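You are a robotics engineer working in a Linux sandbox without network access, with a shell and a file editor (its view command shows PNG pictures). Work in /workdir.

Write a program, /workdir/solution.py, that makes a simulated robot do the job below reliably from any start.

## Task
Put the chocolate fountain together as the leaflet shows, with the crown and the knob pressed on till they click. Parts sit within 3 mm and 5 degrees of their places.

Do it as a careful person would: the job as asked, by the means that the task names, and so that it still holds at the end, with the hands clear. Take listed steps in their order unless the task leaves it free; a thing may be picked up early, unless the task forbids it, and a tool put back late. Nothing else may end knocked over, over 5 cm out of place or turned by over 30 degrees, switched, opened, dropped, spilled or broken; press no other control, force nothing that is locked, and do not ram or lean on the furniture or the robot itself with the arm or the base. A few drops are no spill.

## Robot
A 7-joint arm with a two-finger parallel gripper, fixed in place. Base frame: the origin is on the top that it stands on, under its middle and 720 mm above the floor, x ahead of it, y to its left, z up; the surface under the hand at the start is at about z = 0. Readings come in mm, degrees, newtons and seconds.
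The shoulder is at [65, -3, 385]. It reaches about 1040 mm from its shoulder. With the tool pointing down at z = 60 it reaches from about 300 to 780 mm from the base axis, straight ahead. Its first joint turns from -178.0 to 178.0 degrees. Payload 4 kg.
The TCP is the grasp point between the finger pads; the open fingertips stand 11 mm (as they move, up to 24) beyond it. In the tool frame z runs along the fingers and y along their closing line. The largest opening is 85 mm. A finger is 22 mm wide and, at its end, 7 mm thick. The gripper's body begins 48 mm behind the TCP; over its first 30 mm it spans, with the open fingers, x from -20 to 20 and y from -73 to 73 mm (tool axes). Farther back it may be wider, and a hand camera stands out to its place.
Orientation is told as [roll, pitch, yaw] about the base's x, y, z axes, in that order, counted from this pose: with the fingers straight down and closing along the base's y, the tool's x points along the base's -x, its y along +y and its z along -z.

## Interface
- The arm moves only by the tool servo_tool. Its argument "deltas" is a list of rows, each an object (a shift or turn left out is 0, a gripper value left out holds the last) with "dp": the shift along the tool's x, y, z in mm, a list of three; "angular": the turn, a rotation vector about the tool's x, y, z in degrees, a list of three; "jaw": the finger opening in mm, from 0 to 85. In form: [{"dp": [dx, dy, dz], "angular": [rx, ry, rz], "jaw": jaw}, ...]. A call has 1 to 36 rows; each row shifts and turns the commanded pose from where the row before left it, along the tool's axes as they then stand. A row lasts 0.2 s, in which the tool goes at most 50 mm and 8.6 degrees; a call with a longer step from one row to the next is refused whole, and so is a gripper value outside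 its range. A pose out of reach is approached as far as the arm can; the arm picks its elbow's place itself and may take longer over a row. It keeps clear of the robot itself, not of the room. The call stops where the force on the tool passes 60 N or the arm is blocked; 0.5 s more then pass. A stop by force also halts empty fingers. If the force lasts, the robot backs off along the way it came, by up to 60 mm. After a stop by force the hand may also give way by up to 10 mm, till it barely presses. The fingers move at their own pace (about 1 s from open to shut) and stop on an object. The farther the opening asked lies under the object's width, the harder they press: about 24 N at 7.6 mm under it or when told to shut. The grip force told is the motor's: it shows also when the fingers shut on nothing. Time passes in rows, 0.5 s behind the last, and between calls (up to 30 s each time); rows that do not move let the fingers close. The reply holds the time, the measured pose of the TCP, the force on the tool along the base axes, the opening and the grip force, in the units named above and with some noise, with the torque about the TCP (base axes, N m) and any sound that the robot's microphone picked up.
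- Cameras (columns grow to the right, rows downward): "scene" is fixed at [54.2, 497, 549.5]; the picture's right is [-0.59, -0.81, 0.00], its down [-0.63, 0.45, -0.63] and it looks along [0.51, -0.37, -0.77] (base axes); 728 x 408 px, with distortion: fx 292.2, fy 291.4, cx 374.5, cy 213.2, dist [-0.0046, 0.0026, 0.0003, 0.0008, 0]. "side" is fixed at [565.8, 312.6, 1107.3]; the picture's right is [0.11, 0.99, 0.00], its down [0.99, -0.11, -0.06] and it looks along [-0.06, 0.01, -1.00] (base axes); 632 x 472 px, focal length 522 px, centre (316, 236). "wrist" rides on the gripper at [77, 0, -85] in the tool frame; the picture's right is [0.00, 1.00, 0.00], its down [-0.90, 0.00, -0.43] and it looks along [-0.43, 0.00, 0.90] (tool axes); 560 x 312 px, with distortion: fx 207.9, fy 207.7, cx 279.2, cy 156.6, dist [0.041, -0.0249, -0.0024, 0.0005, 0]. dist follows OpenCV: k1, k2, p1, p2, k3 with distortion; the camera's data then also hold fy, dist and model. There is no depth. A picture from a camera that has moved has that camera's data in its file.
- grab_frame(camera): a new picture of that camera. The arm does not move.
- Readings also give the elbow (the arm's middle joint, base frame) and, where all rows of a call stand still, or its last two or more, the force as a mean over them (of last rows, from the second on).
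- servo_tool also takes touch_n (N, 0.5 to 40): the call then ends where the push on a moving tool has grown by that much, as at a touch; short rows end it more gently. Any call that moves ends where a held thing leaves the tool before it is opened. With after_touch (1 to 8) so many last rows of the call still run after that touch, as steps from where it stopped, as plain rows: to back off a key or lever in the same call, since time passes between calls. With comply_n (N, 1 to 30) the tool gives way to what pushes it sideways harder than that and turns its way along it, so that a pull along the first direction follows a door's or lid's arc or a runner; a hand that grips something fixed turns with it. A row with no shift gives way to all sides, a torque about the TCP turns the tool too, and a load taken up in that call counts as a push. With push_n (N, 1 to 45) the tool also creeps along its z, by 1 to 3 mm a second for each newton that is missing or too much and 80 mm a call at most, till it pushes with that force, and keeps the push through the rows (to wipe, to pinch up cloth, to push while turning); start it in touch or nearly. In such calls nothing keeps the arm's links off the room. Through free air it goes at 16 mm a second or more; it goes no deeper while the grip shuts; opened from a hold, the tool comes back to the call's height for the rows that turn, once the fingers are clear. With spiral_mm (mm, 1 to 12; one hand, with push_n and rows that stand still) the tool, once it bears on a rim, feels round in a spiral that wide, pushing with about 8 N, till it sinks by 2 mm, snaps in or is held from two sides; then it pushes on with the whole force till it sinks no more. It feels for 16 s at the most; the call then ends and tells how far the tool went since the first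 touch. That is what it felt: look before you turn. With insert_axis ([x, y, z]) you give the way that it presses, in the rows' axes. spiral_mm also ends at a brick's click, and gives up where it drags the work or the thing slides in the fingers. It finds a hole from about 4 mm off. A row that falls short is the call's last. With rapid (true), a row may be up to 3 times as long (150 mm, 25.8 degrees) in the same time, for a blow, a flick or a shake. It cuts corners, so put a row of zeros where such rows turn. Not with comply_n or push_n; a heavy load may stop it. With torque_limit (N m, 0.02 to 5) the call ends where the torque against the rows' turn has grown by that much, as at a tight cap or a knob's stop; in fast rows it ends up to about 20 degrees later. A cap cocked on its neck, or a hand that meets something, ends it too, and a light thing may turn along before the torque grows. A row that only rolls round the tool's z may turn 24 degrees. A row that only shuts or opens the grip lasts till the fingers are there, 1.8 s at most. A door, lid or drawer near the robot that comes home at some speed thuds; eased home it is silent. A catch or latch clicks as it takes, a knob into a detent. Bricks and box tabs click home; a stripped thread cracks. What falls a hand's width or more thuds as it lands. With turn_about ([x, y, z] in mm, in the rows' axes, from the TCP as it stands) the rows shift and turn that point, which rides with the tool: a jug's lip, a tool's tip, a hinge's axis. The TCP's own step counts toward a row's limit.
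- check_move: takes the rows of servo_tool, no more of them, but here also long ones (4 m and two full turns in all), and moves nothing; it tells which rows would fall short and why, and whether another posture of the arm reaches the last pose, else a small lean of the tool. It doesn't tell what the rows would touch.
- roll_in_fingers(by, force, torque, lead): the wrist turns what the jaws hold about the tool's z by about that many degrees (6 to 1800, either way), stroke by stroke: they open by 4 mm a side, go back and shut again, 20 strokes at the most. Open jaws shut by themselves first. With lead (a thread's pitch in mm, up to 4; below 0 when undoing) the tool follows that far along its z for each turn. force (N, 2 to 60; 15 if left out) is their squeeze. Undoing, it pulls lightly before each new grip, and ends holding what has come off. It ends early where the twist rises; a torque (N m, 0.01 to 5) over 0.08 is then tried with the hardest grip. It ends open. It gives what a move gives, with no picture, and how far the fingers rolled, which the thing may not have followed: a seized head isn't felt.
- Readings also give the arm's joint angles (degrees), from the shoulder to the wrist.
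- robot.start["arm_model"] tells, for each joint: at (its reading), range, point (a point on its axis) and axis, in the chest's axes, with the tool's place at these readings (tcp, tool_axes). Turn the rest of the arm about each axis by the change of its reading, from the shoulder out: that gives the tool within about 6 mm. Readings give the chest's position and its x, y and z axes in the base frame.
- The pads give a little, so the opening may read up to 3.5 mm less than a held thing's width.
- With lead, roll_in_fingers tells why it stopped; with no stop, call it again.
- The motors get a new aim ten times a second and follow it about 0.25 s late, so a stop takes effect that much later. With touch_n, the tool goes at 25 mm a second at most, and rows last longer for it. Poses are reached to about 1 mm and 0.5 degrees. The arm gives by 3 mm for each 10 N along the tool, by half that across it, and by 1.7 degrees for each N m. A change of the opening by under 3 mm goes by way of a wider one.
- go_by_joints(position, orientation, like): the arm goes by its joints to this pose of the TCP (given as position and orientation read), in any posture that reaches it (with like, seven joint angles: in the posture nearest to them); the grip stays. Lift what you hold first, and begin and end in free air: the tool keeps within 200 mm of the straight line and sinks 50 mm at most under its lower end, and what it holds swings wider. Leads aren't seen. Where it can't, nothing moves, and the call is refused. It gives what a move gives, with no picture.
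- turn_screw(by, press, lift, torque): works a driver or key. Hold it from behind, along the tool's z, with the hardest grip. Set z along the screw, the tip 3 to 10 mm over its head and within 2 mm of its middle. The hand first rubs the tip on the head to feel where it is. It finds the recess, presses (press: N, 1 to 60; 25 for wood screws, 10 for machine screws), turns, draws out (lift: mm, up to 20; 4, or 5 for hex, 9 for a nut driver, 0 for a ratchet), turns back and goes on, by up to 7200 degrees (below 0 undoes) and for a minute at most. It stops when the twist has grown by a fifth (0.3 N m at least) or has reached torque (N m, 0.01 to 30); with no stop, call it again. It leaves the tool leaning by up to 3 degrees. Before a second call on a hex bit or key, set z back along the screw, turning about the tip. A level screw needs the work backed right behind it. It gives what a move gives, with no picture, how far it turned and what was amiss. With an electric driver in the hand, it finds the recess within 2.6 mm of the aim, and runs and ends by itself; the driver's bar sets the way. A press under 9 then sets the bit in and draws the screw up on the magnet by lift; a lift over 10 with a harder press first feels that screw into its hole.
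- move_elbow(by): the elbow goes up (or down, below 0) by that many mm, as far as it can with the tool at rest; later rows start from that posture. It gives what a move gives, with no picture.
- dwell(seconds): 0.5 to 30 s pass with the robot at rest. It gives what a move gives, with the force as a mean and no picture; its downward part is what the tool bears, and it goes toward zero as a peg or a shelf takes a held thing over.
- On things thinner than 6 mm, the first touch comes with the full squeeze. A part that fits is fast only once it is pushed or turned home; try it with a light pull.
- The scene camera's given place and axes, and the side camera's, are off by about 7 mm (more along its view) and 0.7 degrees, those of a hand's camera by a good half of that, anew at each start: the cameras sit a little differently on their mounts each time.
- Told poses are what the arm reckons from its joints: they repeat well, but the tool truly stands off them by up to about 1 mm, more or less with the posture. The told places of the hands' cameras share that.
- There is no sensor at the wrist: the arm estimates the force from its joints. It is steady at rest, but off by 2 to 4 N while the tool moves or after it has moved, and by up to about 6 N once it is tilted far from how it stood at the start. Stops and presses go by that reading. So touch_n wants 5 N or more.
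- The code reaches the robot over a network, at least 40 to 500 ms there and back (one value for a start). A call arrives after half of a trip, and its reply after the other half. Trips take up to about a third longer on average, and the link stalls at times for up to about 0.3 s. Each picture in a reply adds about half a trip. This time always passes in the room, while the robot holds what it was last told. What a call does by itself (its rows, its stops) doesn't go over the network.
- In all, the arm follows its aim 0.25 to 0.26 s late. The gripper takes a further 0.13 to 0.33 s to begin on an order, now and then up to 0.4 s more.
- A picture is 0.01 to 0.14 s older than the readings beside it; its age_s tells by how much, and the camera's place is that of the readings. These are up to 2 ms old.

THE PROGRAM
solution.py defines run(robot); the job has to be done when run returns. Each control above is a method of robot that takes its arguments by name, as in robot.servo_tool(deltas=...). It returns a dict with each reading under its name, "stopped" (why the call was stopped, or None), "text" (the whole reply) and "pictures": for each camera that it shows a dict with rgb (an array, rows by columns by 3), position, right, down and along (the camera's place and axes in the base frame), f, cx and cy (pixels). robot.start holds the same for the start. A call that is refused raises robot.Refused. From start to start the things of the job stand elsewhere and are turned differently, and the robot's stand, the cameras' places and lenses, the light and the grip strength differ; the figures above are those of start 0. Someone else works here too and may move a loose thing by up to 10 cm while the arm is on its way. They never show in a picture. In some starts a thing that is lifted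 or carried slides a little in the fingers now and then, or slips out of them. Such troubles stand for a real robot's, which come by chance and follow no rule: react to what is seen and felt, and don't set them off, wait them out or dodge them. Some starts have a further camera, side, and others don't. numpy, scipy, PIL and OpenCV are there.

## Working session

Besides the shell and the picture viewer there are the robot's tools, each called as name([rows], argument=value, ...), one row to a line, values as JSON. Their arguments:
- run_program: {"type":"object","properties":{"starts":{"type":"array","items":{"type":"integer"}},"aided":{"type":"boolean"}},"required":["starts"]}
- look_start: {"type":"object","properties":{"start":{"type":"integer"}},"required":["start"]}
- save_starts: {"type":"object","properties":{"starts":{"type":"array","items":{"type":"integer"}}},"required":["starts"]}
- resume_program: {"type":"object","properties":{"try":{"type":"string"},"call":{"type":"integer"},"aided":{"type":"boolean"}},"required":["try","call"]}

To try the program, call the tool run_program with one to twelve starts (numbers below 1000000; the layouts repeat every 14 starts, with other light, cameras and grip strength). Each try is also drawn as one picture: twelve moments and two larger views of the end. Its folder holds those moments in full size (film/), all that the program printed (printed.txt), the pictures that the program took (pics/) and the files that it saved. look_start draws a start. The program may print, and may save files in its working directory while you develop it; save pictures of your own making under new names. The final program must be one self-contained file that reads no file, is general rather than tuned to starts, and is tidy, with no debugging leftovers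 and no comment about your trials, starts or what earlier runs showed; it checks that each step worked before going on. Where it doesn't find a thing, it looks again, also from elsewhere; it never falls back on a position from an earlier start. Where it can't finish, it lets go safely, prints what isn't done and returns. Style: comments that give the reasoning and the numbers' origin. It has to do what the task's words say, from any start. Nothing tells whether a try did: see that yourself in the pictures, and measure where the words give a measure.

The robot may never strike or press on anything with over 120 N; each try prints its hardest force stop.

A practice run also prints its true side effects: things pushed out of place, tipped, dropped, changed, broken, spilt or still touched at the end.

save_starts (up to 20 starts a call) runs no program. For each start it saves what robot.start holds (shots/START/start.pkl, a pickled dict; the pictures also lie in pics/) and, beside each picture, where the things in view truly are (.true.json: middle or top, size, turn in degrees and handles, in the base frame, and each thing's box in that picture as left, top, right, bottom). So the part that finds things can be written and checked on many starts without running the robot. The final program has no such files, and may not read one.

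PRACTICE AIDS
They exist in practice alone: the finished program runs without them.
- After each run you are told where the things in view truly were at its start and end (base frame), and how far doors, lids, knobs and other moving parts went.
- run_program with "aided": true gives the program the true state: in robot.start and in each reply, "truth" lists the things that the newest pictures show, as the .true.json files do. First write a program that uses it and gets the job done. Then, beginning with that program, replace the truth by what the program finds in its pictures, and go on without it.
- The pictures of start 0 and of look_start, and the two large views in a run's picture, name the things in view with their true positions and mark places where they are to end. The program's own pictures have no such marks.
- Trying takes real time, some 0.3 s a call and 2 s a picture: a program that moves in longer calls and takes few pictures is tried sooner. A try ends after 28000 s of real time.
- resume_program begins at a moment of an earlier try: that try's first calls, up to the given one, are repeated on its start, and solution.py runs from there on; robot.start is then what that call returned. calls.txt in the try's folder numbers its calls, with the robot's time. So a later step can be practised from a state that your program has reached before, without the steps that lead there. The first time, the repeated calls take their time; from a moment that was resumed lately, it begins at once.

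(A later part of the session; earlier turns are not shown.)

```bash
cd /workdir; cat src/p6_scene.py
```

```text
@dataclass
class Step:
    """How one part is taken and put in its place. Lengths in mm, measured on the parts."""
    width: float      # the opening that is read with the part in the fingers
    hold: float       # height of the fingertips above its underside: deep, so that a slide doesn't lose it
    lean: float       # of the hand, in degrees; 45 keeps the palm off the tower that a ring passes down
    guide: str        # the part that shows where this one goes
    seat: float       # height of its underside above the table when it is home
    enters: float     # how far above that it first meets a tight place
    stations: tuple   # heights above the seat at which to stop, look and correct
    clicks: bool = False

    @property
    def within(self):
        """How far above its seat a part that is on may seem to be: a catch holds it up, heights are seen poorly."""
        return 4.5 if self.clicks else 6


# In the leaflet's order.
STEPS = {
    'basin': Step(25.9, 4.5, 0, 'base', 60, 25, (45,)),  # by its hub: pinched by the wall, it would sag
    'auger': Step(9.6, 140, 0, 'basin', 72, 13, (70, 24)),
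    'tower': Step(33.9, 138, 0, 'basin', 64, 10, (190, 150, 25)),
    'largest tier': Step(55.0, 18, 45, 'tower', 100, 28, (140, 38)),
    'large tier': Step(50.4, 18, 45, 'tower', 128, 28, (112, 38)),
    'small tier': Step(45.2, 18, 45, 'tower', 156, 28, (84, 38)),
    'smallest tier': Step(40.3, 18, 45, 'tower', 184, 30, (70, 40)),
    'crown': Step(53.2, 5, 0, 'tower', 221, 9, (70, 24), clicks=True),
    'knob': Step(25.9, 4, -12, 'base', 30, 10, (90, 22), clicks=True),
}
TABLE = -0.7
SPINDLE = 112.0  # from the fountain's axis to the knob's
CLEAR = 265.0    # nothing on the table is higher than the leaflet
AREA = np.array([240.0, -160.0]), np.array([620.0, 860.0])  # the table between the leaflet and its far edge
WHITE = ('auger', 'knob')
# The parts that can be taken when they have fallen over: their tilt then, and where along them (height, width).
ON_ITS_SIDE = {'auger': (90, [(148, 10), (9, 18)]), 'tower': (94, [(92, 44)]), 'crown': (74, [(12, 53)]),
               'knob': (90, [(10, 26)])}
SEEN = 0.33      # the quality from which a fit counts: chance edges give up to 0.3, a part 0.45 and more


def has_fallen_over(pose):
    return tilt_of(pose) > 50


def has_its_colour(name, pose, picture):
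    """The crown is dark brown (0.4 to 0.75, where table and boards have 0.9 and more); steel mirrors any colour."""
    if name in WHITE:
        return brightness(SHAPES[name], pose, picture) > 1.3
    return name != 'crown' or darkness(SHAPES[name], pose, picture) < 0.85


def rests(name):
    """The ways in which a part may lie after a fall, each as its pose with the middle over the origin."""
    shape = SHAPES[name]
    ways = [(0, 0, z) for z in (3, 30, 65)]  # on the table or a board, on another part, in the basin
    ways += [(tilt, a, 10) for tilt in (17, 34) for a in range(0, 360, 45)]
    if name in ON_ITS_SIDE:
        ways += [(ON_ITS_SIDE[name][0], a, 3) for a in range(0, 360, 4 if shape.height > 100 else 20)]
        ways += [(180, 0, 3)] * (name != 'auger')
    poses = [(Pose(np.zeros(3), turn(tilt * heading(a))), z) for tilt, a, z in ways]
    return [pose.shifted([*-pose(shape.middle)[:2], z - pose(shape.skin)[:, 2].min()]) for pose, z in poses]


class Scene:
    """What stands where, and how that is read from pictures."""

    def __init__(self):
        self.base = None     # the fountain's axis on the table; its x points to the console
        self.built = []
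        self.loose = {}      # where the parts that are still to be fitted were last seen
        self.held = None     # the name of the part in the fingers,
        self.in_hand = None  # and its pose in the tool frame

    def home(self, name):
        """The pose that a part has in the finished fountain."""
        if name == 'base':
            return self.base
        return self.base * Pose([SPINDLE if name == 'knob' else 0, 0, STEPS[name].seat])

    def is_home(self, name, pose):
        """Within the task's 3 mm and 5 degrees; from above, heights are seen only to about 3 mm more."""
        off = pose.p - self.home(name).p
        return np.hypot(*off[:2]) < 3 and abs(off[2]) < 6 and tilt_of(pose) < 5

    def things(self):
        fountain = ['base', *self.built] if self.base else []
        return {**{name: self.home(name) for name in fountain}, **self.loose}

    def neighbours(self, name, near, picture):
        """The shapes and poses of what may hide a part near that place."""
        things = {n: pose for n, pose in self.things().items() if flat_distance(pose.p, near) < 220}
        if self.held:
            things[self.held] = picture.tool * self.in_hand
        return [(SHAPES[n], pose) for n, pose in things.items() if n != name]

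    def in_plain_view(self, name, picture):
        pose = self.loose.get(name)
        return pose and Trace(SHAPES[name], pose, picture, 0, self.neighbours(name, pose.p, picture)).share > 0.8

    def fit(self, name, guess, pictures, ways, pivot=None):
        return Fit(SHAPES[name], guess, pictures, ways, self.neighbours(name, guess.p, pictures[-1]), pivot)

    def sight(self, name, guess, pictures, spread=3):
        """The best fit of a loose part near the guess. Flat on a board or the table is likelier than askew."""
        shape = SHAPES[name]
        ways = freedom((spread, spread, 4), (spread, spread, 0) / np.sqrt(max(shape.height / 40, 1)), guess.R)
        fits = [(self.fit(name, guess, pictures, ways, guess(shape.middle)), 0)]
        if tilt_of(guess) < 15:
            fits += [(self.fit(name, Pose([*guess.p[:2], z]), pictures, freedom((spread, spread, 0.5))), bonus)
                     for z, bonus in ((BOARD, 0.1), (TABLE, 0.07))]
        return max(fits, key=lambda pair: pair[0].quality + pair[1])[0]

    def merit(self, name, fit):
        """A fit's quality, less what speaks against it being that part."""
        shape = SHAPES[name]
        if fit.share < 0.3 or fit.pose(shape.skin)[:, 2].min() < TABLE - 5:
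            return 0.0
        if not any(has_its_colour(name, fit.pose, trace.picture) for trace in fit.traces):
            return 0.0
        quality = min(fit.quality, 2 * fit.weakest()) if has_fallen_over(fit.pose) else fit.quality
        # Another part's rings may pass for this one's, so a pose within that part needs a better fit.
        middle = [fit.pose(shape.middle)]
        within = any(SHAPES[n].distance(other.inverse()(middle)) < 0 for n, other in self.loose.items() if n != name)
        return quality - 0.15 * within - 0.1 * (tilt_of(fit.pose) > 150)  # few falls end upside down

    def vacant(self, name, pose):
        return all(flat_distance(pose.p, other.p) > SHAPES[name].radius + SHAPES[n].radius - 10
                   for n, other in self.things().items() if n != name and (name != 'base' or n in self.loose))

    def search(self, name, pictures, area=AREA):
        """Seek a part that stands upright, where no other part is known to stand."""
        if name == 'base':
            return self.search_base(pictures, area)
        shape = SHAPES[name]
        found = [pose for _, pose in scan(shape, Pose(UP * BOARD), pictures, *area, slack=1) if self.vacant(name, pose)]
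        for pose in found[:5]:
            views = best_views(shape, pose, pictures)
            fit = views and self.sight(name, pose, views)
            if fit and self.merit(name, fit) > SEEN:
                self.loose[name] = fit.pose
                return True
        return False

    def candidates(self, name, pictures, area):
        """Where a part may lie, also askew, on other parts or on the fountain: up to three merits and poses."""
        shape = SHAPES[name]
        leads = [(score, pose, picture) for picture in pictures for rest in rests(name)
                 for score, pose in scan(shape, rest, [picture], *area, slack=1)[:8 if name in (*WHITE, 'crown') else 3]]
        guesses, tried = [self.loose[name]], []
        for _, pose, picture in sorted(leads, key=lambda lead: -lead[0]):
            middle = pose(shape.middle)
            rivals = sum(flat_distance(middle, other) < 20 for other in tried)
            if len(tried) < 24 and rivals < 6 and has_its_colour(name, pose, picture):
                tried.append(middle)
                # One picture leaves the distance open: the part may be farther along the line of sight.
                ray = (middle - picture.camera.p) / np.linalg.norm(middle - picture.camera.p)
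                ways = np.r_[freedom((1.5, 1.5, 12), axes=turn(turn_between(UP, ray))),
                             freedom((0, 0, 0), (7, 7, 0) / np.sqrt(max(shape.height / 40, 1)), pose.R)]
                guesses.append(self.fit(name, pose, [picture], ways, middle).pose)
        guesses += [self.home(name).shifted(UP * z) for z in range(0, STEPS[name].stations[0], 10)]
        fits = [self.sight(name, guess, pictures) for guess in guesses]
        found = []
        for merit, fit in sorted(((self.merit(name, fit), fit) for fit in fits), key=lambda pair: -pair[0]):
            if merit > 0.22 and all(np.linalg.norm(fit.pose.p - pose.p) > 12 for _, pose in found):
                found.append((merit, fit.pose))
        return found[:3]

    def search_base(self, pictures, area):
        """Seek the fountain by its widest part that shows from above, then its console all round."""
        name = 'basin' if self.built else 'base'
        shape, before = SHAPES[name], self.base
        rest = Pose(UP * (STEPS[name].seat + TABLE if self.built else TABLE))
        found = [pose for _, pose in scan(shape, rest, pictures, *area, slack=1) if self.vacant('base', pose)]
        for pose in found[:3]:
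            views = best_views(shape, pose, pictures)
            self.base = Pose([*pose.p[:2], TABLE])
            if self.sight_fountain(name, views):
                tries = [self.base.turned(UP * a) for a in range(0, 360, 4)]
                self.base = max(tries, key=lambda base: console_edges(base, views))
                self.sight_fountain('base', views)
                return True
        self.base = before
        return False

    def sight_fountain(self, guide, pictures, spread=3):
        """Measure where the fountain stands by one of its parts; False if that isn't seen near its place."""
        guess = self.home(guide)
        fit = self.fit(guide, guess, pictures, freedom((spread, spread, 0.4), (0, 0, 2.5 * (guide == 'base'))))
        if fit.quality < SEEN or fit.count < 5:
            return False
        self.base = Pose([*fit.pose.p[:2], TABLE], fit.pose.R)
        return True

    def console_is_gone(self, pictures):
        """Whether enough of the console's place is in view to tell that it isn't there."""
        fit = self.fit('base', self.base, pictures, freedom((3, 3, 0.4), (0, 0, 2.5)))
        return fit.count >= 10 and (fit.quality < SEEN or flat_distance(fit.pose.p, self.base.p) > 5)

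    def sight_held(self, picture):
        """Measure where the part sits in the fingers now: as it did, or slid down, or else turned in them too."""
        tool = picture.tool
        guess = tool * self.in_hand
        pivot = guess(UP * (STEPS[self.held].hold + 4))
        steady = freedom((1, 0.3, 1), (0.25, 1, 0), tool.R)  # the pads fix it along their closing line only
        fits = [self.fit(self.held, guess.shifted(-UP * slide), [picture], ways, pivot)
                for slide, ways in ((0, steady), (7, np.r_[steady, freedom((0, 0, 4))]), (0, 4 * steady))]
        doubt = 0.15 if self.held in WHITE else 0.08  # what more freedom gains by chance; white parts have few edges
        fit = max(zip(fits, (doubt, doubt - 0.05, 0)), key=lambda pair: pair[0].quality + pair[1])[0]
        if fit.quality > SEEN:
            self.in_hand = tool.inverse() * fit.pose

    def crowding(self, tool, opening, but=None, load=np.zeros((0, 3))):
        """How far the hand and its load come within 15 mm of parts, leaflet and table, as a cost."""
        y, z = opening / 2, fingertip(opening)
        fingers = [box_points((-13, 13), side, (-40, z)) for side in ((y, y + 14), (-y - 14, -y))]
        points = tool(np.concatenate([HAND_BODY, *fingers, load]))
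        # The leaflet's foot is at most 255 mm ahead of the robot, on its left; it leans back by 1 in 2.
        # That is its worst place, so a third of the distance from it will do.
        x, y, z = points.T
        gaps = [np.max([0.9 * (x - 255 + z / 2), 150 - y, z - CLEAR], 0).min() / 3]
        gaps += [tool(np.r_[HAND_BODY, load])[:, 2].min() - BOARD]
        gaps += [SHAPES[n].distance(pose.inverse()(points)) for n, pose in self.things().items() if n != but]
        return sum(max(15 - gap, 0) ** 2 + 20 * max(3 - gap, 0) for gap in gaps)
```

```bash
cd /workdir; cat src/p7_job.py
```

```text
def viewpoint(target, azimuth, lean, distance):
    """The tool pose at which the camera looks at the target from that distance."""
    R = hand(azimuth, lean)
    return Pose(target - R @ CAMERA(UP * distance), R)


@dataclass
class Way:
    """A way to take a part: the hand's azimuth and lean, and the height and width of the place that it grips."""
    azimuth: float
    lean: float
    hold: float
    width: float
    cost: float = 0

    def grip(self, part):
        """The tool pose that takes a part at that pose."""
        R = hand(self.azimuth, self.lean)
        if has_fallen_over(part):  # with the fingertips 2 mm past its axis
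            return Pose(part(UP * self.hold) - R @ UP * (fingertip(self.width) - 2), R)
        # A leaning hand takes the part with the lower corner of its pads, 7 mm from their middle.
        grip = Pose(UP * self.hold - R @ [-7 * (self.lean > 30), 0, fingertip(self.width)], R)
        return Pose(part.p, turn(turn_between(UP, part.axis))) * grip

    def is_final(self, part):
        """Whether the part can go straight to its place: of fallen parts, the auger when the camera sees all of it."""
        return not has_fallen_over(part) or (self.grip(part).inverse()(part.p)[0] > 90 and self.hold > 140)


def ways_to_take(name, pose):
    step = STEPS[name]
    if not has_fallen_over(pose):
        return [Way(azimuth, step.lean, step.hold, step.width) for azimuth in AZIMUTHS]
    # Across its axis, and as nearly from its top end as the table allows: then it can be turned upright.
    tops = AZIMUTHS if tilt_of(pose) > 150 else [azimuth_of(pose.axis)]
    return [Way(top + azimuth, lean, *place, cost) for top in tops for place in ON_ITS_SIDE[name][1]
            for azimuth, lean, cost in ((180, 45, 0), (0, -25, 10), (180, 20, 30), (0, 0, 30))]


def holding(in_hand, place, azimuth):
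    """The tool pose that holds a part upright with its underside at that place."""
    R = hand(azimuth)
    R = turn(turn_between(R @ in_hand.axis, UP)) @ R
    return Pose(place - R @ in_hand.p, R)


def backed_off(grip, by):
    """A grip's pose drawn back upward in the plane of the pads, so that they pass along the part."""
    way = UP - grip.R[:, 1] * grip.R[2, 1]
    return grip.shifted(by * way / np.linalg.norm(way))


def elbow_room(pose):
    """How near the wrist comes to the shoulder at this pose or on the way up from it."""
    x, y, z = pose(-UP * WRIST) - SHOULDER
    return np.linalg.norm([x, y, max(z, 0)])


def strain(pose):
    """A cost for a wrist that is much twisted, or near the ends of its reach (240 to 735 mm from the shoulder)."""
    wrist = pose(-UP * WRIST) - SHOULDER
    twist = wrap(azimuth_of(-pose.R[:, 1]) - 90 - azimuth_of(wrist))
    beyond = max(np.linalg.norm(wrist) - 690, 270 - elbow_room(pose), 0)
    return (beyond / 2.5) ** 2 + (twist / 25) ** 2 + (max(abs(twist) - 100, 0) / 2) ** 2


def poses_along(route):
    return [a.turned(s * turn_from(a.R, b.R)).shifted(s * (b.p - a.p))
            for a, b in zip(route, route[1:]) for s in np.linspace(0, 1, 20)]


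AZIMUTHS = range(-150, 210, 10)
PLAY = 18      # the fingers open this much wider than a part, to pass it on both sides
CARRYING = 18  # mm a row, 90 mm a second: the auger, the least steady part, would topple from a little more


class Job:
    def __init__(self, robot):
        self.arm, self.scene = Arm(robot), Scene()
        self.mishaps = (Trouble, robot.Refused)
        self.rack = {}       # where each part stood at first: flat and free once it is taken
        self.board = 0.0     # the direction of the blue board, and so of the square peg that the auger stands on
        self.way = None      # how the part in the fingers was taken,
        self.gripped = 0.0   # and the opening then

    # ------------------------------------------------------------------ getting about

    def feel(self, goal, **options):
        """A move that may end at a touch. Tells whether it got to the goal."""
        arm, scene = self.arm, self.scene
        arrived = arm.go(goal, **options)
        name = scene.held
        if name and ('left the tool' in (arm.stopped or '') or arm.width < self.gripped - 5):
            scene.loose[name], scene.held = Pose([*(arm.tool * scene.in_hand).p[:2], BOARD]), None
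            arm.grip(self.gripped + PLAY)  # the fingers may have shut on the tower instead
            raise Trouble(f'the {name} slipped out of the fingers')
        if arrived and np.linalg.norm(goal.p - arm.tool.p) > 15:
            raise Trouble('the arm fell short of its goal')
        return arrived

    def move(self, goal, **options):
        """A move through free air."""
        if not self.feel(goal, **options):
            raise Trouble(f'the arm was stopped: {self.arm.stopped}')

    def load(self):
        """Points on the held part, in the tool frame."""
        scene = self.scene
        return scene.in_hand(SHAPES[scene.held].skin) if scene.held else np.zeros((0, 3))

    def raised(self, pose, height=CLEAR - 12):
        """The pose, lifted till the hand and its load are above that height: by default, above the fountain."""
        lowest = min(pose(np.r_[HAND_BODY, self.load()])[:, 2].min(), pose.p[2] - 25)
        return pose.shifted(UP * max(height - lowest, 0))

    def effort(self, pose, opening, but=None):
        """A cost for a pose of the hand that is cramped, or hard to reach."""
        return self.scene.crowding(pose, opening, but) + strain(pose) + strain(self.raised(pose))

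    def route(self, goal, height=CLEAR - 12):
        """Up, across and not down again. The hand turns the way that keeps the last joint off its stops."""
        start, goal = self.raised(self.arm.tool, height), self.raised(goal, height)
        headings = []
        for pose in (start, goal):
            bearing = azimuth_of(pose.p - SHOULDER)
            headings.append(bearing + wrap(azimuth_of(-pose.R[:, 1]) - 90 - bearing))
        route = [start, goal]
        if abs(headings[1] - headings[0]) > 160:
            route.insert(1, Pose((start.p + goal.p) / 2, turn(UP * (headings[1] - headings[0]) / 2) @ start.R))
        if height < CLEAR + 100 and min(map(elbow_room, poses_along(route))) < 260:  # it would fold the arm up
            return self.route(goal, height + 20)
        return route

    def carrying_route(self, goal):
        """The way for the held part: low over the table to beside the goal, and only there upward.

        A part that slips out from so low stays upright. The flat tiers do from any height, and the hand that
        leans over them has no room beside the fountain, so they go straight up.
        """
        def crowding(pose):
            return self.scene.crowding(pose, self.gripped, load=self.load())

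        toward = azimuth_of(self.arm.tool.p - goal.p)
        spots = [goal.shifted(far * heading(toward + a)) for far in (70, 110, 150, 200) for a in (0, -25, 25, -50, 50)]
        for height in (35, 55, 85) if STEPS[self.scene.held].lean < 30 else ():  # 35 clears the peg on the board
            for spot in spots:
                route = self.route(spot.shifted(-UP * spot.p[2]), height) + [spot, goal]
                allowed = min(crowding(route[0]), 50) + 1  # it may start as close as 8 mm to a neighbour
                if all(crowding(pose) < allowed for pose in poses_along(route)[::-1]):
                    return route
        return self.route(goal)

    def follow(self, route, pace, jaw=None):
        if route[0].p[2] > self.arm.tool.p[2] + 3:
            self.move(route[0], pace=pace)
        for pose in route[1:]:
            self.move(pose, pace=pace, jaw=jaw)

    def travel(self, goal, jaw=None):
        """Go to above the goal, over everything."""
        self.follow(self.route(goal), 48, jaw)

    def unwind(self):
        """Straight moves wind the arm up toward its joints' stops: swing it, high up, into its plain posture."""
        self.arm.go(self.raised(self.arm.tool, CLEAR + 110))
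        self.arm.swing_to(Pose([400, 300, 420], hand(40, 10)))

    def look_from(self, pose):
        """A picture from that pose, or from as little above it as there is room."""
        while self.scene.crowding(pose, 85, load=self.load()) and pose.p[2] < self.raised(pose).p[2]:
            pose = pose.shifted(UP * 20)
        self.travel(pose, jaw=None if self.scene.held else 85)
        if self.arm.tool.p[2] > pose.p[2] + 3:
            self.move(pose)
        return self.arm.look()

    # ------------------------------------------------------------------ finding things

    def survey(self):
        """Look over the table, learn how the camera sits on the hand, and find all parts."""
        arm, scene = self.arm, self.scene
        self.unwind()
        views = [((410, 650, 20), 60, 30, 360), ((410, 650, 20), 130, 25, 360), ((400, 360, 40), 45, 10, 340),
                 ((440, 60, 20), 90, 0, 360), ((440, 60, 20), 0, 10, 400)]
        views = [viewpoint(np.array(target, float), *rest) for target, *rest in views]
        pictures = []
        for pose in views:
            self.travel(pose, jaw=85)
            pictures.append(arm.look())
        # The large rings can be told apart even before the camera's place is known.
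        rings = ('basin', 'largest tier', 'large tier', 'small tier')
        self.learn_mount([(SHAPES[name], pose) for name in rings
                          for _, pose in scan(SHAPES[name], Pose(UP * BOARD), pictures, *AREA, slack=4)[:1]], pictures)
        # Larger parts first: the places they take are then ruled out for the smaller ones.
        for name in (*rings, 'base', 'tower', 'smallest tier', 'crown', 'knob', 'auger'):
            if not scene.search(name, pictures):
                self.look_for(name)
        self.board = board_turn(pictures, scene.loose['auger'].p)
        self.rack = {**scene.loose, 'auger': scene.loose['basin']}  # the auger's own place has the peg in it
        # From afar a shift of the camera looks like a turn; close views with the hand turned part the two.
        pictures += [self.look_from(Pose(scene.loose['basin'].p + UP * 95, hand(azimuth))) for azimuth in (-75, 15, 105)]
        self.learn_mount([(SHAPES[name], pose) for name, pose in scene.loose.items() if name not in WHITE], pictures)

    def learn_mount(self, sightings, pictures):
        for _ in range(2):
            self.arm.mount, sightings = calibrate(sightings, pictures, self.arm.mount)
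            for picture in pictures:
                picture.set_mount(self.arm.mount)

    def look_over(self, place, aside=0, twist=0):
        """A picture of a place on the table from high above, and from so many mm to the side."""
        place, bearing = place * [1, 1, 0], azimuth_of(place - SHOULDER)
        far = flat_distance(place, SHOULDER)
        pose = viewpoint(place, bearing + twist, np.clip((far - 450) / 10, 10, 35), 380)
        return self.look_from(self.raised(pose.shifted(heading(bearing + 90) * aside)))

    def look_closely(self, name):
        """Two pictures of a loose part, 90 mm apart and from 180 mm above it."""
        shape = SHAPES[name]
        middle, distance = self.scene.loose[name](shape.middle), 180 + shape.height / 2
        # At a lean of 25 degrees the camera looks straight down.
        poses = [viewpoint(middle, azimuth, lean, distance) for lean in (25, 0) for azimuth in AZIMUTHS]
        pose = min(poses, key=lambda p: self.effort(p, 85))
        return [self.look_from(pose.shifted(pose.R[:, 1] * aside)) for aside in (-45, 45)]

    def pick_out(self, name, pictures, area):
        """Seek a part in these far views, and go close to each likely place to make sure."""
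        scene = self.scene
        if name == 'base' or not self.rack:  # while the job hasn't begun, all parts stand upright
            return scene.search(name, pictures, area)
        best = 0, scene.loose[name]
        for _, guess in scene.candidates(name, pictures, area):
            scene.loose[name], middle = guess, guess(SHAPES[name].middle)[:2]
            found = scene.candidates(name, self.look_closely(name), (middle - 20, middle + 20))
            best = max([best, *(pair for pair in found if pair[0] > SEEN + 0.05)], key=lambda pair: pair[0])
            if best[0] > 0.55:
                break
        merit, scene.loose[name] = best
        return merit > 0

    def look_for(self, name, near=None):
        """Find a part that is not where it was: look round its last place, then over the whole table."""
        if near is not None:
            # Three views side by side, so that heights can be told. A part is moved or bounces 140 mm at most.
            pictures = [self.look_over(near, aside) for aside in (-110, 0, 110)]
            if self.pick_out(name, pictures, (near[:2] - 140, near[:2] + 140)):
                return
        for twist in (25, -25):
            pictures = [self.look_over(np.array([430.0, y, 0]), twist=twist) for y in range(-20, 800, 150)]
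            if self.pick_out(name, pictures, AREA):
                return
        raise Trouble(f'the {name} is nowhere to be seen')

    def inspect_fountain(self):
        """Measure the fountain from close above: its axis by the widest part, its turn by the console."""
        scene = self.scene
        for _ in range(3):
            pictures = [self.look_from(Pose(scene.base([25, 0, 160]), hand(azimuth_of(scene.base.R[:, 0]))))]
            if scene.sight_fountain('basin' if scene.built else 'base', pictures):
                scene.sight_fountain('base', pictures, spread=0.2)
                return
            self.look_for('base', scene.base.p)
        raise Trouble('the fountain is not to be seen from above')

    def has_moved(self, name, pictures):
        """Measure a loose part again; if it is gone from its place, find it anew and say so."""
        scene = self.scene
        before = scene.loose[name]
        fit = scene.sight(name, before, pictures[-1:])
        if fit.quality < SEEN or fit.share < 0.3:
            self.look_for(name, before.p)
            return True
        scene.loose[name] = scene.sight(name, fit.pose, pictures, 1).pose if len(pictures) > 1 else fit.pose
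        return flat_distance(fit.pose.p, before.p) > 8

    # ------------------------------------------------------------------ taking a part

    def placing_azimuths(self, name, way):
        """Round parts go on at any azimuth. The auger's square socket stands like the peg, and must meet the shaft."""
        if name != 'auger' or way.lean:
            return AZIMUTHS
        return way.azimuth + wrap(azimuth_of(self.scene.base.R[:, 0]) - self.board, 90) + np.array([0, -90, 90])

    def placing_cost(self, name, in_hand, azimuth):
        scene, step = self.scene, STEPS[name]
        pose = holding(in_hand, scene.home(name).p, azimuth)
        cost = scene.crowding(pose, step.width + PLAY, name) + strain(pose) + strain(pose.shifted(UP * step.stations[0]))
        if name in ('basin', 'auger', 'knob'):  # keep the console in view: past the basin it shows only aslant
            cost += ((abs(wrap(azimuth - azimuth_of(scene.base.R[:, 0]))) - 47 * (name == 'basin')) / 5) ** 2
        return cost

    def choose_way(self, name):
        """The way of taking a part that leaves most room and is within reach."""
        pose = self.scene.loose[name]

        def cost(way):
            grip = way.grip(pose)
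            total = way.cost + self.effort(grip, way.width + PLAY, name) + 100 * (not way.is_final(pose))
            if name == 'auger' and not has_fallen_over(pose):
                total += min(self.placing_cost(name, grip.inverse() * pose, a) for a in self.placing_azimuths(name, way))
            return total

        for way in sorted(ways_to_take(name, pose), key=cost)[:12]:
            if self.arm.reaches(self.route(way.grip(pose)) + [way.grip(pose)]):
                return way
        raise Trouble(f'the {name} is out of reach')

    def fetch(self, name):
        """Take a part, and look before each stage that it still stands there."""
        arm, scene = self.arm, self.scene
        for attempt in range(6):
            self.unwind()
            way = self.choose_way(name)

            def grip(back=0):
                return backed_off(way.grip(scene.loose[name]), back)

            self.travel(grip(50), jaw=85)
            # Only the two tall parts could have been moved into the hand's way down.
            tall = [n for n in ('tower', 'auger') if n in scene.loose and (n == name or not attempt)]
            pictures = [arm.look()] if tall else []
            if any((n == name or scene.in_plain_view(n, pictures[0])) and self.has_moved(n, pictures) for n in tall):
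                continue
            self.move(grip(50), jaw=way.width + PLAY)
            pictures = [arm.look()]
            if self.has_moved(name, pictures):
                continue
            if not (self.feel(grip(12), pace=10, touch=10) and self.feel(grip(), pace=5, touch=10)):
                self.move(backed_off(arm.tool, 30))
                continue
            pictures.append(arm.look())
            if self.has_moved(name, pictures):
                continue
            if np.linalg.norm(grip().p - arm.tool.p) > 1.2:
                self.feel(grip(), pace=3, touch=10)
            arm.grip(0)
            part = scene.loose[name]
            if abs(arm.width - way.width) > (0.3 * way.width if has_fallen_over(part) else 2.5):
                arm.grip(way.width + PLAY)
                continue
            in_hand = arm.tool.inverse() * scene.loose.pop(name)
            in_hand.p[1] = way.grip(part).inverse()(part.p)[1]  # the fingers have pushed it to their middle
            scene.held, scene.in_hand, self.way, self.gripped = name, in_hand, way, arm.width
            self.move(arm.tool.shifted(UP * 25), pace=8)
            if way.is_final(part):
                return
            self.put_back()
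            raise Trouble(f'the {name} had fallen over')
        raise Trouble(f'the {name} could not be gripped')

    def let_go(self):
        """Let go of a part that stands on something, and draw the hand back."""
        arm, scene, name = self.arm, self.scene, self.scene.held
        scene.loose[name], scene.held = arm.tool * scene.in_hand, None
        self.move(arm.tool.shifted(UP * 2.5))  # take the load off, so that the fingers don't drag the part
        arm.grip(self.gripped + PLAY)
        self.move(backed_off(arm.tool, 60), pace=15)

    def put_back(self):
        """Set the held part down where it stood at first, as upright as the table lets the hand lean."""
        scene = self.scene
        if self.has_clicked(scene.held):  # lifting it would take the fountain apart
            return self.let_go()
        lean = np.degrees(np.arctan2(scene.in_hand.axis[0], -scene.in_hand.axis[2]))
        if scene.held == 'auger':  # too slender to be stood up from the side: it is only brought into the open
            lean = self.way.lean
        elif scene.held != 'tower':  # beyond these leans the camera or the flange would touch the board
            lean = np.clip(lean, -48, 55)
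        poses = []
        for azimuth in AZIMUTHS:
            points = self.load() @ hand(azimuth, lean).T
            poses.append(Pose(self.rack[scene.held].p - [*points.mean(0)[:2], points[:, 2].min()], hand(azimuth, lean)))
        pose = min(poses, key=lambda p: self.effort(p, self.gripped + PLAY))
        self.follow(self.carrying_route(pose.shifted(UP * 45)), CARRYING)
        if self.feel(pose.shifted(UP * 45), pace=25, touch=10):
            self.feel(pose.shifted(-UP * 15), pace=5, touch=7)
        self.let_go()

    # ------------------------------------------------------------------ putting it in its place

    def over_seat(self, azimuth, height, offset=np.zeros(3)):
        """The tool pose that holds the part upright, that far above its seat."""
        scene = self.scene
        return holding(scene.in_hand, scene.home(scene.held).p + UP * height + offset, azimuth)

    def bring(self):
        """Carry the held part to above its place; tells the hand's azimuth there."""
        scene, name = self.scene, self.scene.held
        azimuths = self.placing_azimuths(name, self.way)
        for azimuth in sorted(azimuths, key=lambda a: self.placing_cost(name, scene.in_hand, a))[:12]:
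            route = self.carrying_route(self.over_seat(azimuth, STEPS[name].stations[0]))
            if self.arm.reaches(route + [self.over_seat(azimuth, 0)]):
                self.follow(route, CARRYING)
                return azimuth
        raise Trouble(f'the place of the {name} is out of reach')

    def line_up(self, azimuth, stations):
        """Come down station by station, looking at the part and at its place."""
        scene, name = self.scene, self.scene.held
        for height in stations:
            first = height == STEPS[name].stations[0]
            if not self.feel(self.over_seat(azimuth, height), pace=25, touch=None if first else 8):
                self.move(self.arm.tool.shifted(UP * 8))
            pictures = [self.arm.look()]
            scene.sight_held(pictures[0])
            if name == 'basin':  # it hides the base but for the console's tip, which is enough for a check
                seen = not scene.console_is_gone(pictures)
            else:
                seen = any(scene.sight_fountain(guide, pictures, 2) for guide in (STEPS[name].guide, 'basin'))
            if name == 'auger':
                scene.sight_fountain('base', pictures, spread=0.2)
            if first and not seen:
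                raise Trouble('the fountain is not where it was')

    def lower(self, azimuth, offset):
        """Lower the part till it bears on something, and tell how far above its seat that is."""
        arm, scene, name = self.arm, self.scene, self.scene.held
        step = STEPS[name]
        free = self.feel(self.over_seat(azimuth, step.enters + 5, offset), pace=4, touch=7)
        for height in (3.5, 2):  # joints stick a little: each correction on the way down takes out most of the rest
            goal = self.over_seat(azimuth, step.enters + height, offset)
            if free and flat_distance(goal.p, arm.tool.p) > 0.35:
                free = self.feel(goal, touch=7)
        # 7 N is just above the noise of the force reading. The arm gives 0.3 mm a newton, so aim 8 mm too deep.
        goal = self.over_seat(azimuth, -8, offset)
        if free and self.feel(goal, pace=3, touch=7) and not self.has_clicked(name):
            raise Trouble(f'the {name} met nothing at its place')
        gap = (arm.tool * scene.in_hand).p[2] - scene.home(name).p[2]
        if step.clicks and gap < step.within and not self.has_clicked(name):  # it rests on its catch
            self.feel(goal, pace=2, touch=14)
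        return gap

    def has_clicked(self, name):
        return STEPS[name].clicks and ('snap' in self.arm.heard or 'click' in self.arm.heard)

    def install(self):
        """Bring the held part to its place, let go of it there and look whether it stays."""
        arm, scene, name = self.arm, self.scene, self.scene.held
        step = STEPS[name]
        azimuth = self.bring()
        self.line_up(azimuth, step.stations)
        # If it rests on a rim, look again and try again, then 1 and 2 mm to each side.
        offsets = [np.zeros(3)] * 2 + [r * heading(azimuth + a) for r in (1, 2) for a in (0, 180, 90, 270)]
        twist, twists = 0, [9, -9, 18, -18, 27, -27, 36, -36, 45]
        while True:
            gap = self.lower(azimuth + twist, offsets[0])
            if gap < step.within or self.has_clicked(name):
                break
            if name == 'auger' and gap < step.enters - 1.5 and twists:  # in the socket's mouth, but not square to it
                twist = twists.pop(0)
            else:
                offsets.pop(0)
            self.move(arm.tool.shifted(UP * (step.stations[-1] - min(gap, step.enters) + 2)), pace=6)
            if not offsets:
                raise Trouble(f'the {name} does not go home')
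            self.line_up(azimuth + twist, step.stations[-1:])
        self.let_go()
        fit = scene.fit(name, scene.home(name), [arm.look()], freedom((1.2, 1.2, 1), (1, 1, 0)))
        if fit.quality < 0.2:  # steel shows poorly against steel
            raise Trouble(f'the {name} is not to be seen at its place')
        scene.loose[name] = fit.pose

    def press_home(self, name):
        """Press a part over its catch with the fingertips: that takes more force than a weak grip passes on."""
        opening = 44 if name == 'crown' else 0  # on the crown's rim, which is 48 to 54 across; on the knob's middle
        top = self.scene.home(name)(UP * (SHAPES[name].height + fingertip(opening)))
        pose = min((Pose(top, hand(azimuth)) for azimuth in AZIMUTHS), key=lambda p: self.effort(p, opening, name))
        self.travel(pose, jaw=opening)
        self.move(pose.shifted(UP * 15), pace=25)
        for force in (20, 35):
            if not self.has_clicked(name):
                self.feel(pose.shifted(-UP * force * 0.4), pace=2, touch=force)
        self.move(pose.shifted(UP * 30), pace=15)
        if not self.has_clicked(name):
            raise Trouble(f'the {name} does not click')

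    def attempt(self, name, again):
        """One try at fitting a part. After a mishap, first find out anew where the fountain and the part are."""
        scene = self.scene
        if again:
            if scene.held not in (None, 'auger'):  # the auger hides nothing, and can't stand by itself
                self.put_back()
            if self.has_clicked(name):
                return
            if not scene.held:
                self.unwind()
            self.inspect_fountain()
            if not scene.held:
                self.look_for(name, scene.loose[name].p)
        if not scene.held and not scene.is_home(name, scene.loose[name]):
            self.fetch(name)
        if scene.held:
            self.install()
        if not self.has_clicked(name):
            if not scene.is_home(name, scene.loose[name]):
                raise Trouble(f'the {name} does not sit right')
            if STEPS[name].clicks:
                self.press_home(name)

    def fit_part(self, name):
        self.arm.heard = ''
        for count in range(8):
            try:
                self.attempt(name, again=count > 0)
            except self.mishaps as mishap:
                print(f'{name}: {mishap}')
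            else:
                del self.scene.loose[name]
                self.scene.built.append(name)
                return
        raise Trouble(f'the {name} could not be fitted')

    def run(self):
        try:
            self.survey()
            self.inspect_fountain()
            for name in STEPS:
                self.fit_part(name)
        except self.mishaps as mishap:
            print(f'Giving up: {mishap}. Not fitted:', ', '.join(n for n in STEPS if n not in self.scene.built))
        try:
            if self.scene.held:
                self.put_back()
            self.move(self.raised(self.arm.tool))
        except self.mishaps as mishap:
            self.arm.grip(85)
            print(f'The hand is not clear: {mishap}')


def run(robot):
    Job(robot).run()
```

```bash
cd /workdir; cat dev/tail.py dev/drop.py dev/dv.py dev/fake.py; ls runs | tail -30
```

```text
# ---- development logging
import pickle as _pk, time as _tm, traceback as _tb
_LOG = open('log.txt', 'w'); _S = {'truth': {}, 'n': 0, 'pics': 0, 't': 0, 'meta': [], 'last': {}}
_TN = {'base':'chocolate fountain base','basin':'fountain basin','auger':'fountain auger','tower':'fountain tower','largest tier':'largest fountain tier','large tier':'large fountain tier','small tier':'small fountain tier','smallest tier':'smallest fountain tier','crown':'fountain crown','knob':'control knob'}
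def _log(*a): print(*a, file=_LOG, flush=True)
def _v(x, k=1): return '[' + ' '.join(f'{a:.{k}f}' for a in np.ravel(x)) + ']'
def _ps(p): return 'None' if not p else _v(p.p) + ' tilt' + _v(np.degrees(p.axis[:2]))
def _tr(n):
    t = _S['truth'].get(_TN[n])
    if not t: return ''
    c = np.array(t['centre'], float)
    if n == 'base': c -= 32 * heading(t['yaw'] - 90)
    return f" TRUE{_v(c[:2])} z{t['foot_top_z']} yaw{t['yaw'] - 90} tilt{t['tilt']}"
class _Rob:
    def __init__(s, r): s._r = r; s.start = r.start; s.Refused = r.Refused
    def __getattr__(s, k):
        f = getattr(s._r, k)
        def g(**kw):
            _S['n'] += 1; r = f(**kw)
            if 'time_s' in r: _S['t'] = r['time_s']
            if 'position' in r: _S['last'] = r
            if k == 'grab_frame': _S['truth'] = {t['name']: t for t in r.get('truth') or []}
            if r.get('heard'): _log('      HEARD', r['heard'])
            if r.get('stopped') and 'changed by as much' not in r['stopped']: _log('      STOPPED', r['stopped'])
            return r
        return g
def _wrap(cls, name, after=None, before=None):
    f = getattr(cls, name)
    def g(self, *a, **k):
        b = before(self, *a, **k) if before else None
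        r = f(self, *a, **k)
        if after: after(self, r, b, *a, **k)
        return r
    setattr(cls, name, g)
def _step(s, r, b, shift, spin=np.zeros(3), **k):
    l = _S['last']
    _log(f"  #{_S['n']} t{_S['t']:.0f} step{_v(shift)} {k} p{_v(s.tool.p)} err{_v(s.tool.p - b.p - shift)} {_v(turn_from(turn(spin) @ b.R, s.tool.R))} F{_v(l['contact_force'], 0)} w{s.width}", (s.stopped or '')[:60], _v(l['joint angles'], 0) if np.linalg.norm(shift) > 100 else '')
_wrap(Arm, 'step', _step, lambda s, *a, **k: s.tool)
_wrap(Arm, 'grip', lambda s, r, b, o: _log(f"  #{_S['n']} grip {o} w{s.width} g{_S['last']['gripper_force']} moved{_v(s.tool.p - b.p)} F{_v(_S['last']['contact_force'], 0)}"), lambda s, o: s.tool)
def _look(s, r, b):
    r.n = _S['n']; _log(f"  #{_S['n']} LOOK")
    j = _S['job'].scene
    _S['meta'].append(dict(n=_S['n'], tool=(s.tool.p, s.tool.R), w=s.width, mount=s.mount, truth=list(_S['truth'].values()), held=j.held, in_hand=j.in_hand and (j.in_hand.p, j.in_hand.R), built=list(j.built), base=j.base and (j.base.p, j.base.R), loose={n: (p.p, p.R) for n, p in j.loose.items()}))
    _pk.dump(_S['meta'], open('meta.pkl', 'wb'))
_wrap(Arm, 'look', _look)
_wrap(Arm, 'reaches', lambda s, r, b, p: r or _log('  NOT IN REACH'))
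def _fit(s, r, b, shape, guess, pictures, ways, *a, **k):
    if _S.get('quiet'): return
    n = [n for n, x in SHAPES.items() if x is shape][0]
    _log(f"      fit {n} {[getattr(p, 'n', 0) for p in pictures]} q{s.quality:.2f} n{s.count} sh{max([t.share for t in s.traces] + [0]):.2f} {_ps(s.pose)} d{_v(s.pose.p - guess.p)}" + (f" yaw{azimuth_of(s.pose.R[:, 0]):.1f}" if n == 'base' else '') + _tr(n))
_wrap(Fit, '__init__', _fit)
def _q(v):
    _S['quiet'] = v
_wrap(Job, 'learn_mount', lambda s, r, b, *a: (_q(False), _log('MOUNT', _v(s.arm.mount, 2))), lambda *a: _q(True))
_wrap(Scene, 'candidates', lambda s, r, b, n, *a: (_q(False), _log('CANDIDATES', n, [f'{m:.2f} ' + _ps(p) for m, p in r], _tr(n))), lambda *a: _q(True))
_wrap(Job, 'pick_out', lambda s, r, b, n, *a: _log('PICKED', n, r, _ps(s.scene.loose.get(n)), _tr(n)))
_wrap(Job, 'press_home', None, lambda s, *a: _log('PRESS_HOME'))
_wrap(Job, 'fetch', lambda s, r, b, n: _log('TAKEN', n, s.way, _ps(s.scene.in_hand)), lambda s, n: _log('FETCH', n))
_wrap(Job, 'look_for', None, lambda s, n, *a: (_log('LOOK_FOR', n), print('look_for', n, _S['n'])))
_wrap(Job, 'inspect_fountain', None, lambda s: _log('INSPECT'))
_wrap(Job, 'put_back', None, lambda s: _log('PUT_BACK'))
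_wrap(Trouble, '__init__', lambda s, r, b, m: _log('TROUBLE', m))
def _held(s, r, b, p):
    _log('   HELD', _v(s.in_hand.p), 'change', _v(s.in_hand.p - b.p), _v(turn_between(b.axis, s.in_hand.axis)))
    if np.linalg.norm(s.in_hand.p - b.p) > 2.5: _S.setdefault('gaps', []).append(f'(slid {np.linalg.norm(s.in_hand.p - b.p):.0f})')
_wrap(Scene, 'sight_held', _held, lambda s, p: s.in_hand)
def _lower(s, r, b, *a):
    c = s.scene
    _log('   GAP', round(r, 1), 'az', a[0], 'off', _v(a[1]), 'lateral', _v((s.arm.tool * c.in_hand).p[:2] - c.home(c.held).p[:2])); _S.setdefault('gaps', []).append(f'{c.held[0]}{r:.0f}')
_wrap(Job, 'lower', _lower)
_wrap(Job, '__init__', lambda s, r, b, *a: _S.update(job=s))
_run = run
def run(robot):
    t = _tm.time()
    try: _run(_Rob(robot))
    except Exception: _log(_tb.format_exc()); print(_tb.format_exc()[-600:])
    print(' '.join(_S.get('gaps', [])), f"| calls {_S['n']} sim {_S['t']:.0f}")


# ---- practice: lay parts on their sides on purpose, and leave the click parts unpressed
_rng = None; _todo = set(); _install = Job.install; _lower0 = Job.lower
def _inst(s):
    arm, scene, name = s.arm, s.scene, s.scene.held
    if name not in _todo: return _install(s)
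    _todo.discard(name)
    tall = name in ('auger', 'tower')
    for k in range(3000):
        lean = _rng.choice([-1, 1]) * (22 if name == 'auger' else 35) if tall else 78
        R = hand(_rng.uniform(-150, 210), lean); pts = s.load() @ R.T
        spot = np.array([_rng.uniform(340, 500), _rng.uniform(60, 230), 12 if tall else 34])
        pose = Pose(spot - [*pts.mean(0)[:2], pts[:, 2].min()], R)
        if scene.crowding(pose, 85) + scene.crowding(pose.shifted(UP * 30), 85, load=s.load()) + strain(pose) + strain(s.raised(pose)) < 15 + k / 50: break
    s.follow(s.route(pose), 30); s.move(pose, pace=20)
    scene.loose[name], scene.held = Pose([*spot[:2], BOARD]), None
    arm.grip(85); arm.robot.dwell(seconds=2); s.move(arm.tool.shifted(UP * 60), pace=15)
    raise Trouble('laid down')
def _low(s, azimuth, offset):
    if _S.get('nopress') and STEPS[s.scene.held].clicks:
        for h in (14, 12, 3.5): s.feel(s.over_seat(azimuth, h), pace=3, touch=7)
        return 3
    return _lower0(s, azimuth, offset)
def _practice(s):
    global _rng
    _rng = np.random.default_rng(int(abs(s.arm.robot.start['pictures']['scene']['position'][0]) * 1000))
    s.survey(); s.inspect_fountain()
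    _todo.update([['auger', 'crown'], ['auger', 'knob'], ['tower', 'crown', 'knob']][_rng.integers(3)]); _S['nopress'] = _rng.random() < 0.6
    print(sorted(_todo), _S['nopress'])
    for name in ('basin', 'auger', 'tower', 'crown', 'knob'):
        try: s.fit_part(name)
        except Trouble as e:
            print('FAILED', e)
            if name in ('auger', 'tower'): break
Job.install = _inst; Job.lower = _low; Job.run = _practice
import pickle, glob, sys, os
for _f in sorted(glob.glob('/workdir/src/p[1-6]*.py')): exec(compile(open(_f).read(), _f, 'exec'))
E0 = np.array([0.84,-2.34,1.59,-0.16,0.38,0.08])
def load(f, mount=np.zeros(6), w=None):
    d = pickle.load(open(f, 'rb'))
    pic = d['pic']
    if 'p' in d and 'R' in d: tool = Pose(d['p'], d['R'])
    else:
        M = np.array([pic['right'], pic['down'], pic['along']]).T
        Mt = np.array([[0,1,0],[-0.9,0,-0.43],[-0.43,0,0.9]]).T; Mt/=np.linalg.norm(Mt,axis=0)
        R = M@Mt.T; tool = Pose(pic['position']-R@[76.7,-0.2,-83.7], R)
    P = Picture(pic, tool, w or d.get('w') or 85, mount); P.raw = pic['rgb']; P.truth = {t['name']: t for t in d.get('truth') or []}; P.name = f.split('/')[-1][:-4]
    return P
def show(P, traces=(), s=3, crop=None, mask=True, g=0.7, poses=None):
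    im = cv2.resize((255*(P.raw[:,:,::-1]/255.)**g).astype(np.uint8), None, fx=s, fy=s, interpolation=cv2.INTER_CUBIC)
    if mask:
        m = cv2.resize(P.free, None, fx=s, fy=s, interpolation=cv2.INTER_NEAREST)
        cs,_ = cv2.findContours(m, cv2.RETR_LIST, cv2.CHAIN_APPROX_SIMPLE); cv2.drawContours(im, cs, -1, (0,200,255), 1)
    for t in traces:
        if not len(t.uv): continue
        off, m = t.match(np.zeros(len(t.uv)), 1.0)
        for (u,v),o,mm in zip(t.uv,off,m):
            cv2.circle(im, (int(((u+.5)*s-.5)*16), int(((v+.5)*s-.5)*16)), 20, (0,255,0) if mm>0.3 and abs(o)<0.8 else (0,0,255), -1, cv2.LINE_AA, 4)
    if crop == 'auto' and any(len(t.uv) for t in traces):
        uv = np.concatenate([t.uv for t in traces]); a = np.maximum(uv.min(0)-10,0).astype(int); b = (uv.max(0)+10).astype(int)
        im = im[a[1]*s:b[1]*s, a[0]*s:b[0]*s]
    im = im[::-1, ::-1].copy(); cv2.putText(im, P.name, (4,14), 0, 0.5, (0,255,255), 1)
    return im
def hcat(ims):
    h = max(i.shape[0] for i in ims); return np.hstack([np.pad(i, ((0, h - i.shape[0]), (0, 4), (0, 0))) for i in ims])
def vcat(ims):
    w = max(i.shape[1] for i in ims); return np.vstack([np.pad(i, ((0, 4), (0, w - i.shape[1]), (0, 0))) for i in ims])
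def sheet(ims, out, W=1900):
    rows=[]; cur=[]
    for i in ims:
        if cur and sum(c.shape[1]+4 for c in cur)+i.shape[1] > W: rows.append(hcat(cur)); cur=[]
        cur.append(i)
    rows.append(hcat(cur)); cv2.imwrite(out, vcat(rows))
TN = {'base':'chocolate fountain base','basin':'fountain basin','auger':'fountain auger','tower':'fountain tower','largest tier':'largest fountain tier','large tier':'large fountain tier','small tier':'small fountain tier','smallest tier':'smallest fountain tier','crown':'fountain crown','knob':'control knob'}
def truth_pose(P, n):
    t = P.truth.get(TN[n])
    if not t: return None
    c = np.array(t['centre'], float); c[2] = t['foot_top_z'][0]-1.0
    if n == 'base': c -= 32*heading(t['yaw']-90); c[2]=0; return Pose(c,turn(UP*(t['yaw']-90)))
    return Pose(c)
import json
class Run:
    """Pictures of a logged run, by call number."""
    def __init__(s, d):
        s.d = d if d.startswith('/') else '/workdir/runs/' + d
        s.meta = pickle.load(open(s.d + '/meta.pkl', 'rb'))
        files = sorted(f for f in glob.glob(s.d + '/pics/*_wrist.png') if not f.endswith('000_wrist.png'))
        files.sort(key=lambda f: int(os.path.basename(f).split('_')[0]))
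        assert len(files) >= len(s.meta), (len(files), len(s.meta))
        s.files = {m['n']: f for m, f in zip(s.meta, files)}; s.by = {m['n']: m for m in s.meta}
        s.mount = s.meta[-1]['mount']
    def __getitem__(s, n):
        m = s.by[n]; f = s.files[n]; pic = json.load(open(f[:-3] + 'json'))
        pic = pic.get('camera_data', pic); pic['rgb'] = cv2.imread(f)[:, :, ::-1].copy()
        P = Picture(pic, Pose(*m['tool']), m['w'], s.mount); P.raw = pic['rgb']; P.truth = {t['name']: t for t in m['truth']}; P.name = f'{os.path.basename(s.d)} {n}'; P.m = m
        return P
exec(open('/workdir/dev/final.py').read())
import json,glob,time
TN = {'base':'chocolate fountain base','basin':'fountain basin','auger':'fountain auger','tower':'fountain tower','largest tier':'largest fountain tier','large tier':'large fountain tier','small tier':'small fountain tier','smallest tier':'smallest fountain tier','crown':'fountain crown','knob':'control knob'}
class R:
    start={'position':[400,300,330],'orientation':[0,0,0],'width':85}; Refused=KeyError
    def check_move(s,deltas): return {}
def job(s):
    T={}
    for f in glob.glob(f'/workdir/shots/{s}/pics/*.true.json'):
        for t in json.load(open(f))['things']: T[t['name']]=t
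    if any(v not in T for v in TN.values()): return None
    j=Job(R()); c_=j.scene
    for n,v in TN.items():
        c=np.array(T[v]['centre'],float); c[2]=BOARD
        if n=='base': y=T[v]['yaw']-90; c_.base=Pose((c-32*heading(y))*[1,1,0],turn(UP*y))
        else: c_.loose[n]=Pose(c)
    j.board=T[TN['auger']]['yaw']-90; j.rack={**c_.loose,'auger':c_.loose['basin']}
    return j
if __name__=='__main__':
  for s in range(14):
    j=job(s); t0=time.time(); out=[]
    if not j: continue
    c_=j.scene
    for n in STEPS:
        w=j.choose_way(n); p=w.grip(c_.loose[n]); c=c_.crowding(p,STEPS[n].width+18,n); st=strain(p); ih=p.inverse()*c_.loose.pop(n)
        b=min(j.placing_azimuths(n,w),key=lambda x:j.placing_cost(n,ih,x))
        c_.held,c_.in_hand=n,ih; j.arm.tool=p.shifted(UP*25); j.arm.width=STEPS[n].width; g=j.over_seat(b,STEPS[n].stations[0])
        j.gripped=STEPS[n].width; r=j.carrying_route(g); er=min(map(elbow_room,poses_along(r))); low=(r[0]*ih).p[2]; c_.held=None
        if STEPS[n].lean<30: out.append(f"{n[:2]} {w.azimuth}({c:.0f},{st:.0f})>{b:.0f}({j.placing_cost(n,ih,b):.0f})h{low:.0f},{flat_distance(r[-2].p,g.p):.0f}")
        c_.built.append(n)
    print(s,' '.join(out),round(time.time()-t0,1))
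016_start42
016_start43
016_start44
016_start45
016_start46
016_start47
016_start48
016_start49
017_start40
017_start42
017_start44
017_start50
017_start51
017_start52
017_start53
017_start54
017_start55
017_start56
017_start57
017_start58
018_start60
018_start61
018_start62
018_start63
018_start64
018_start65
018_start66
018_start67
018_start68
018_start69
```

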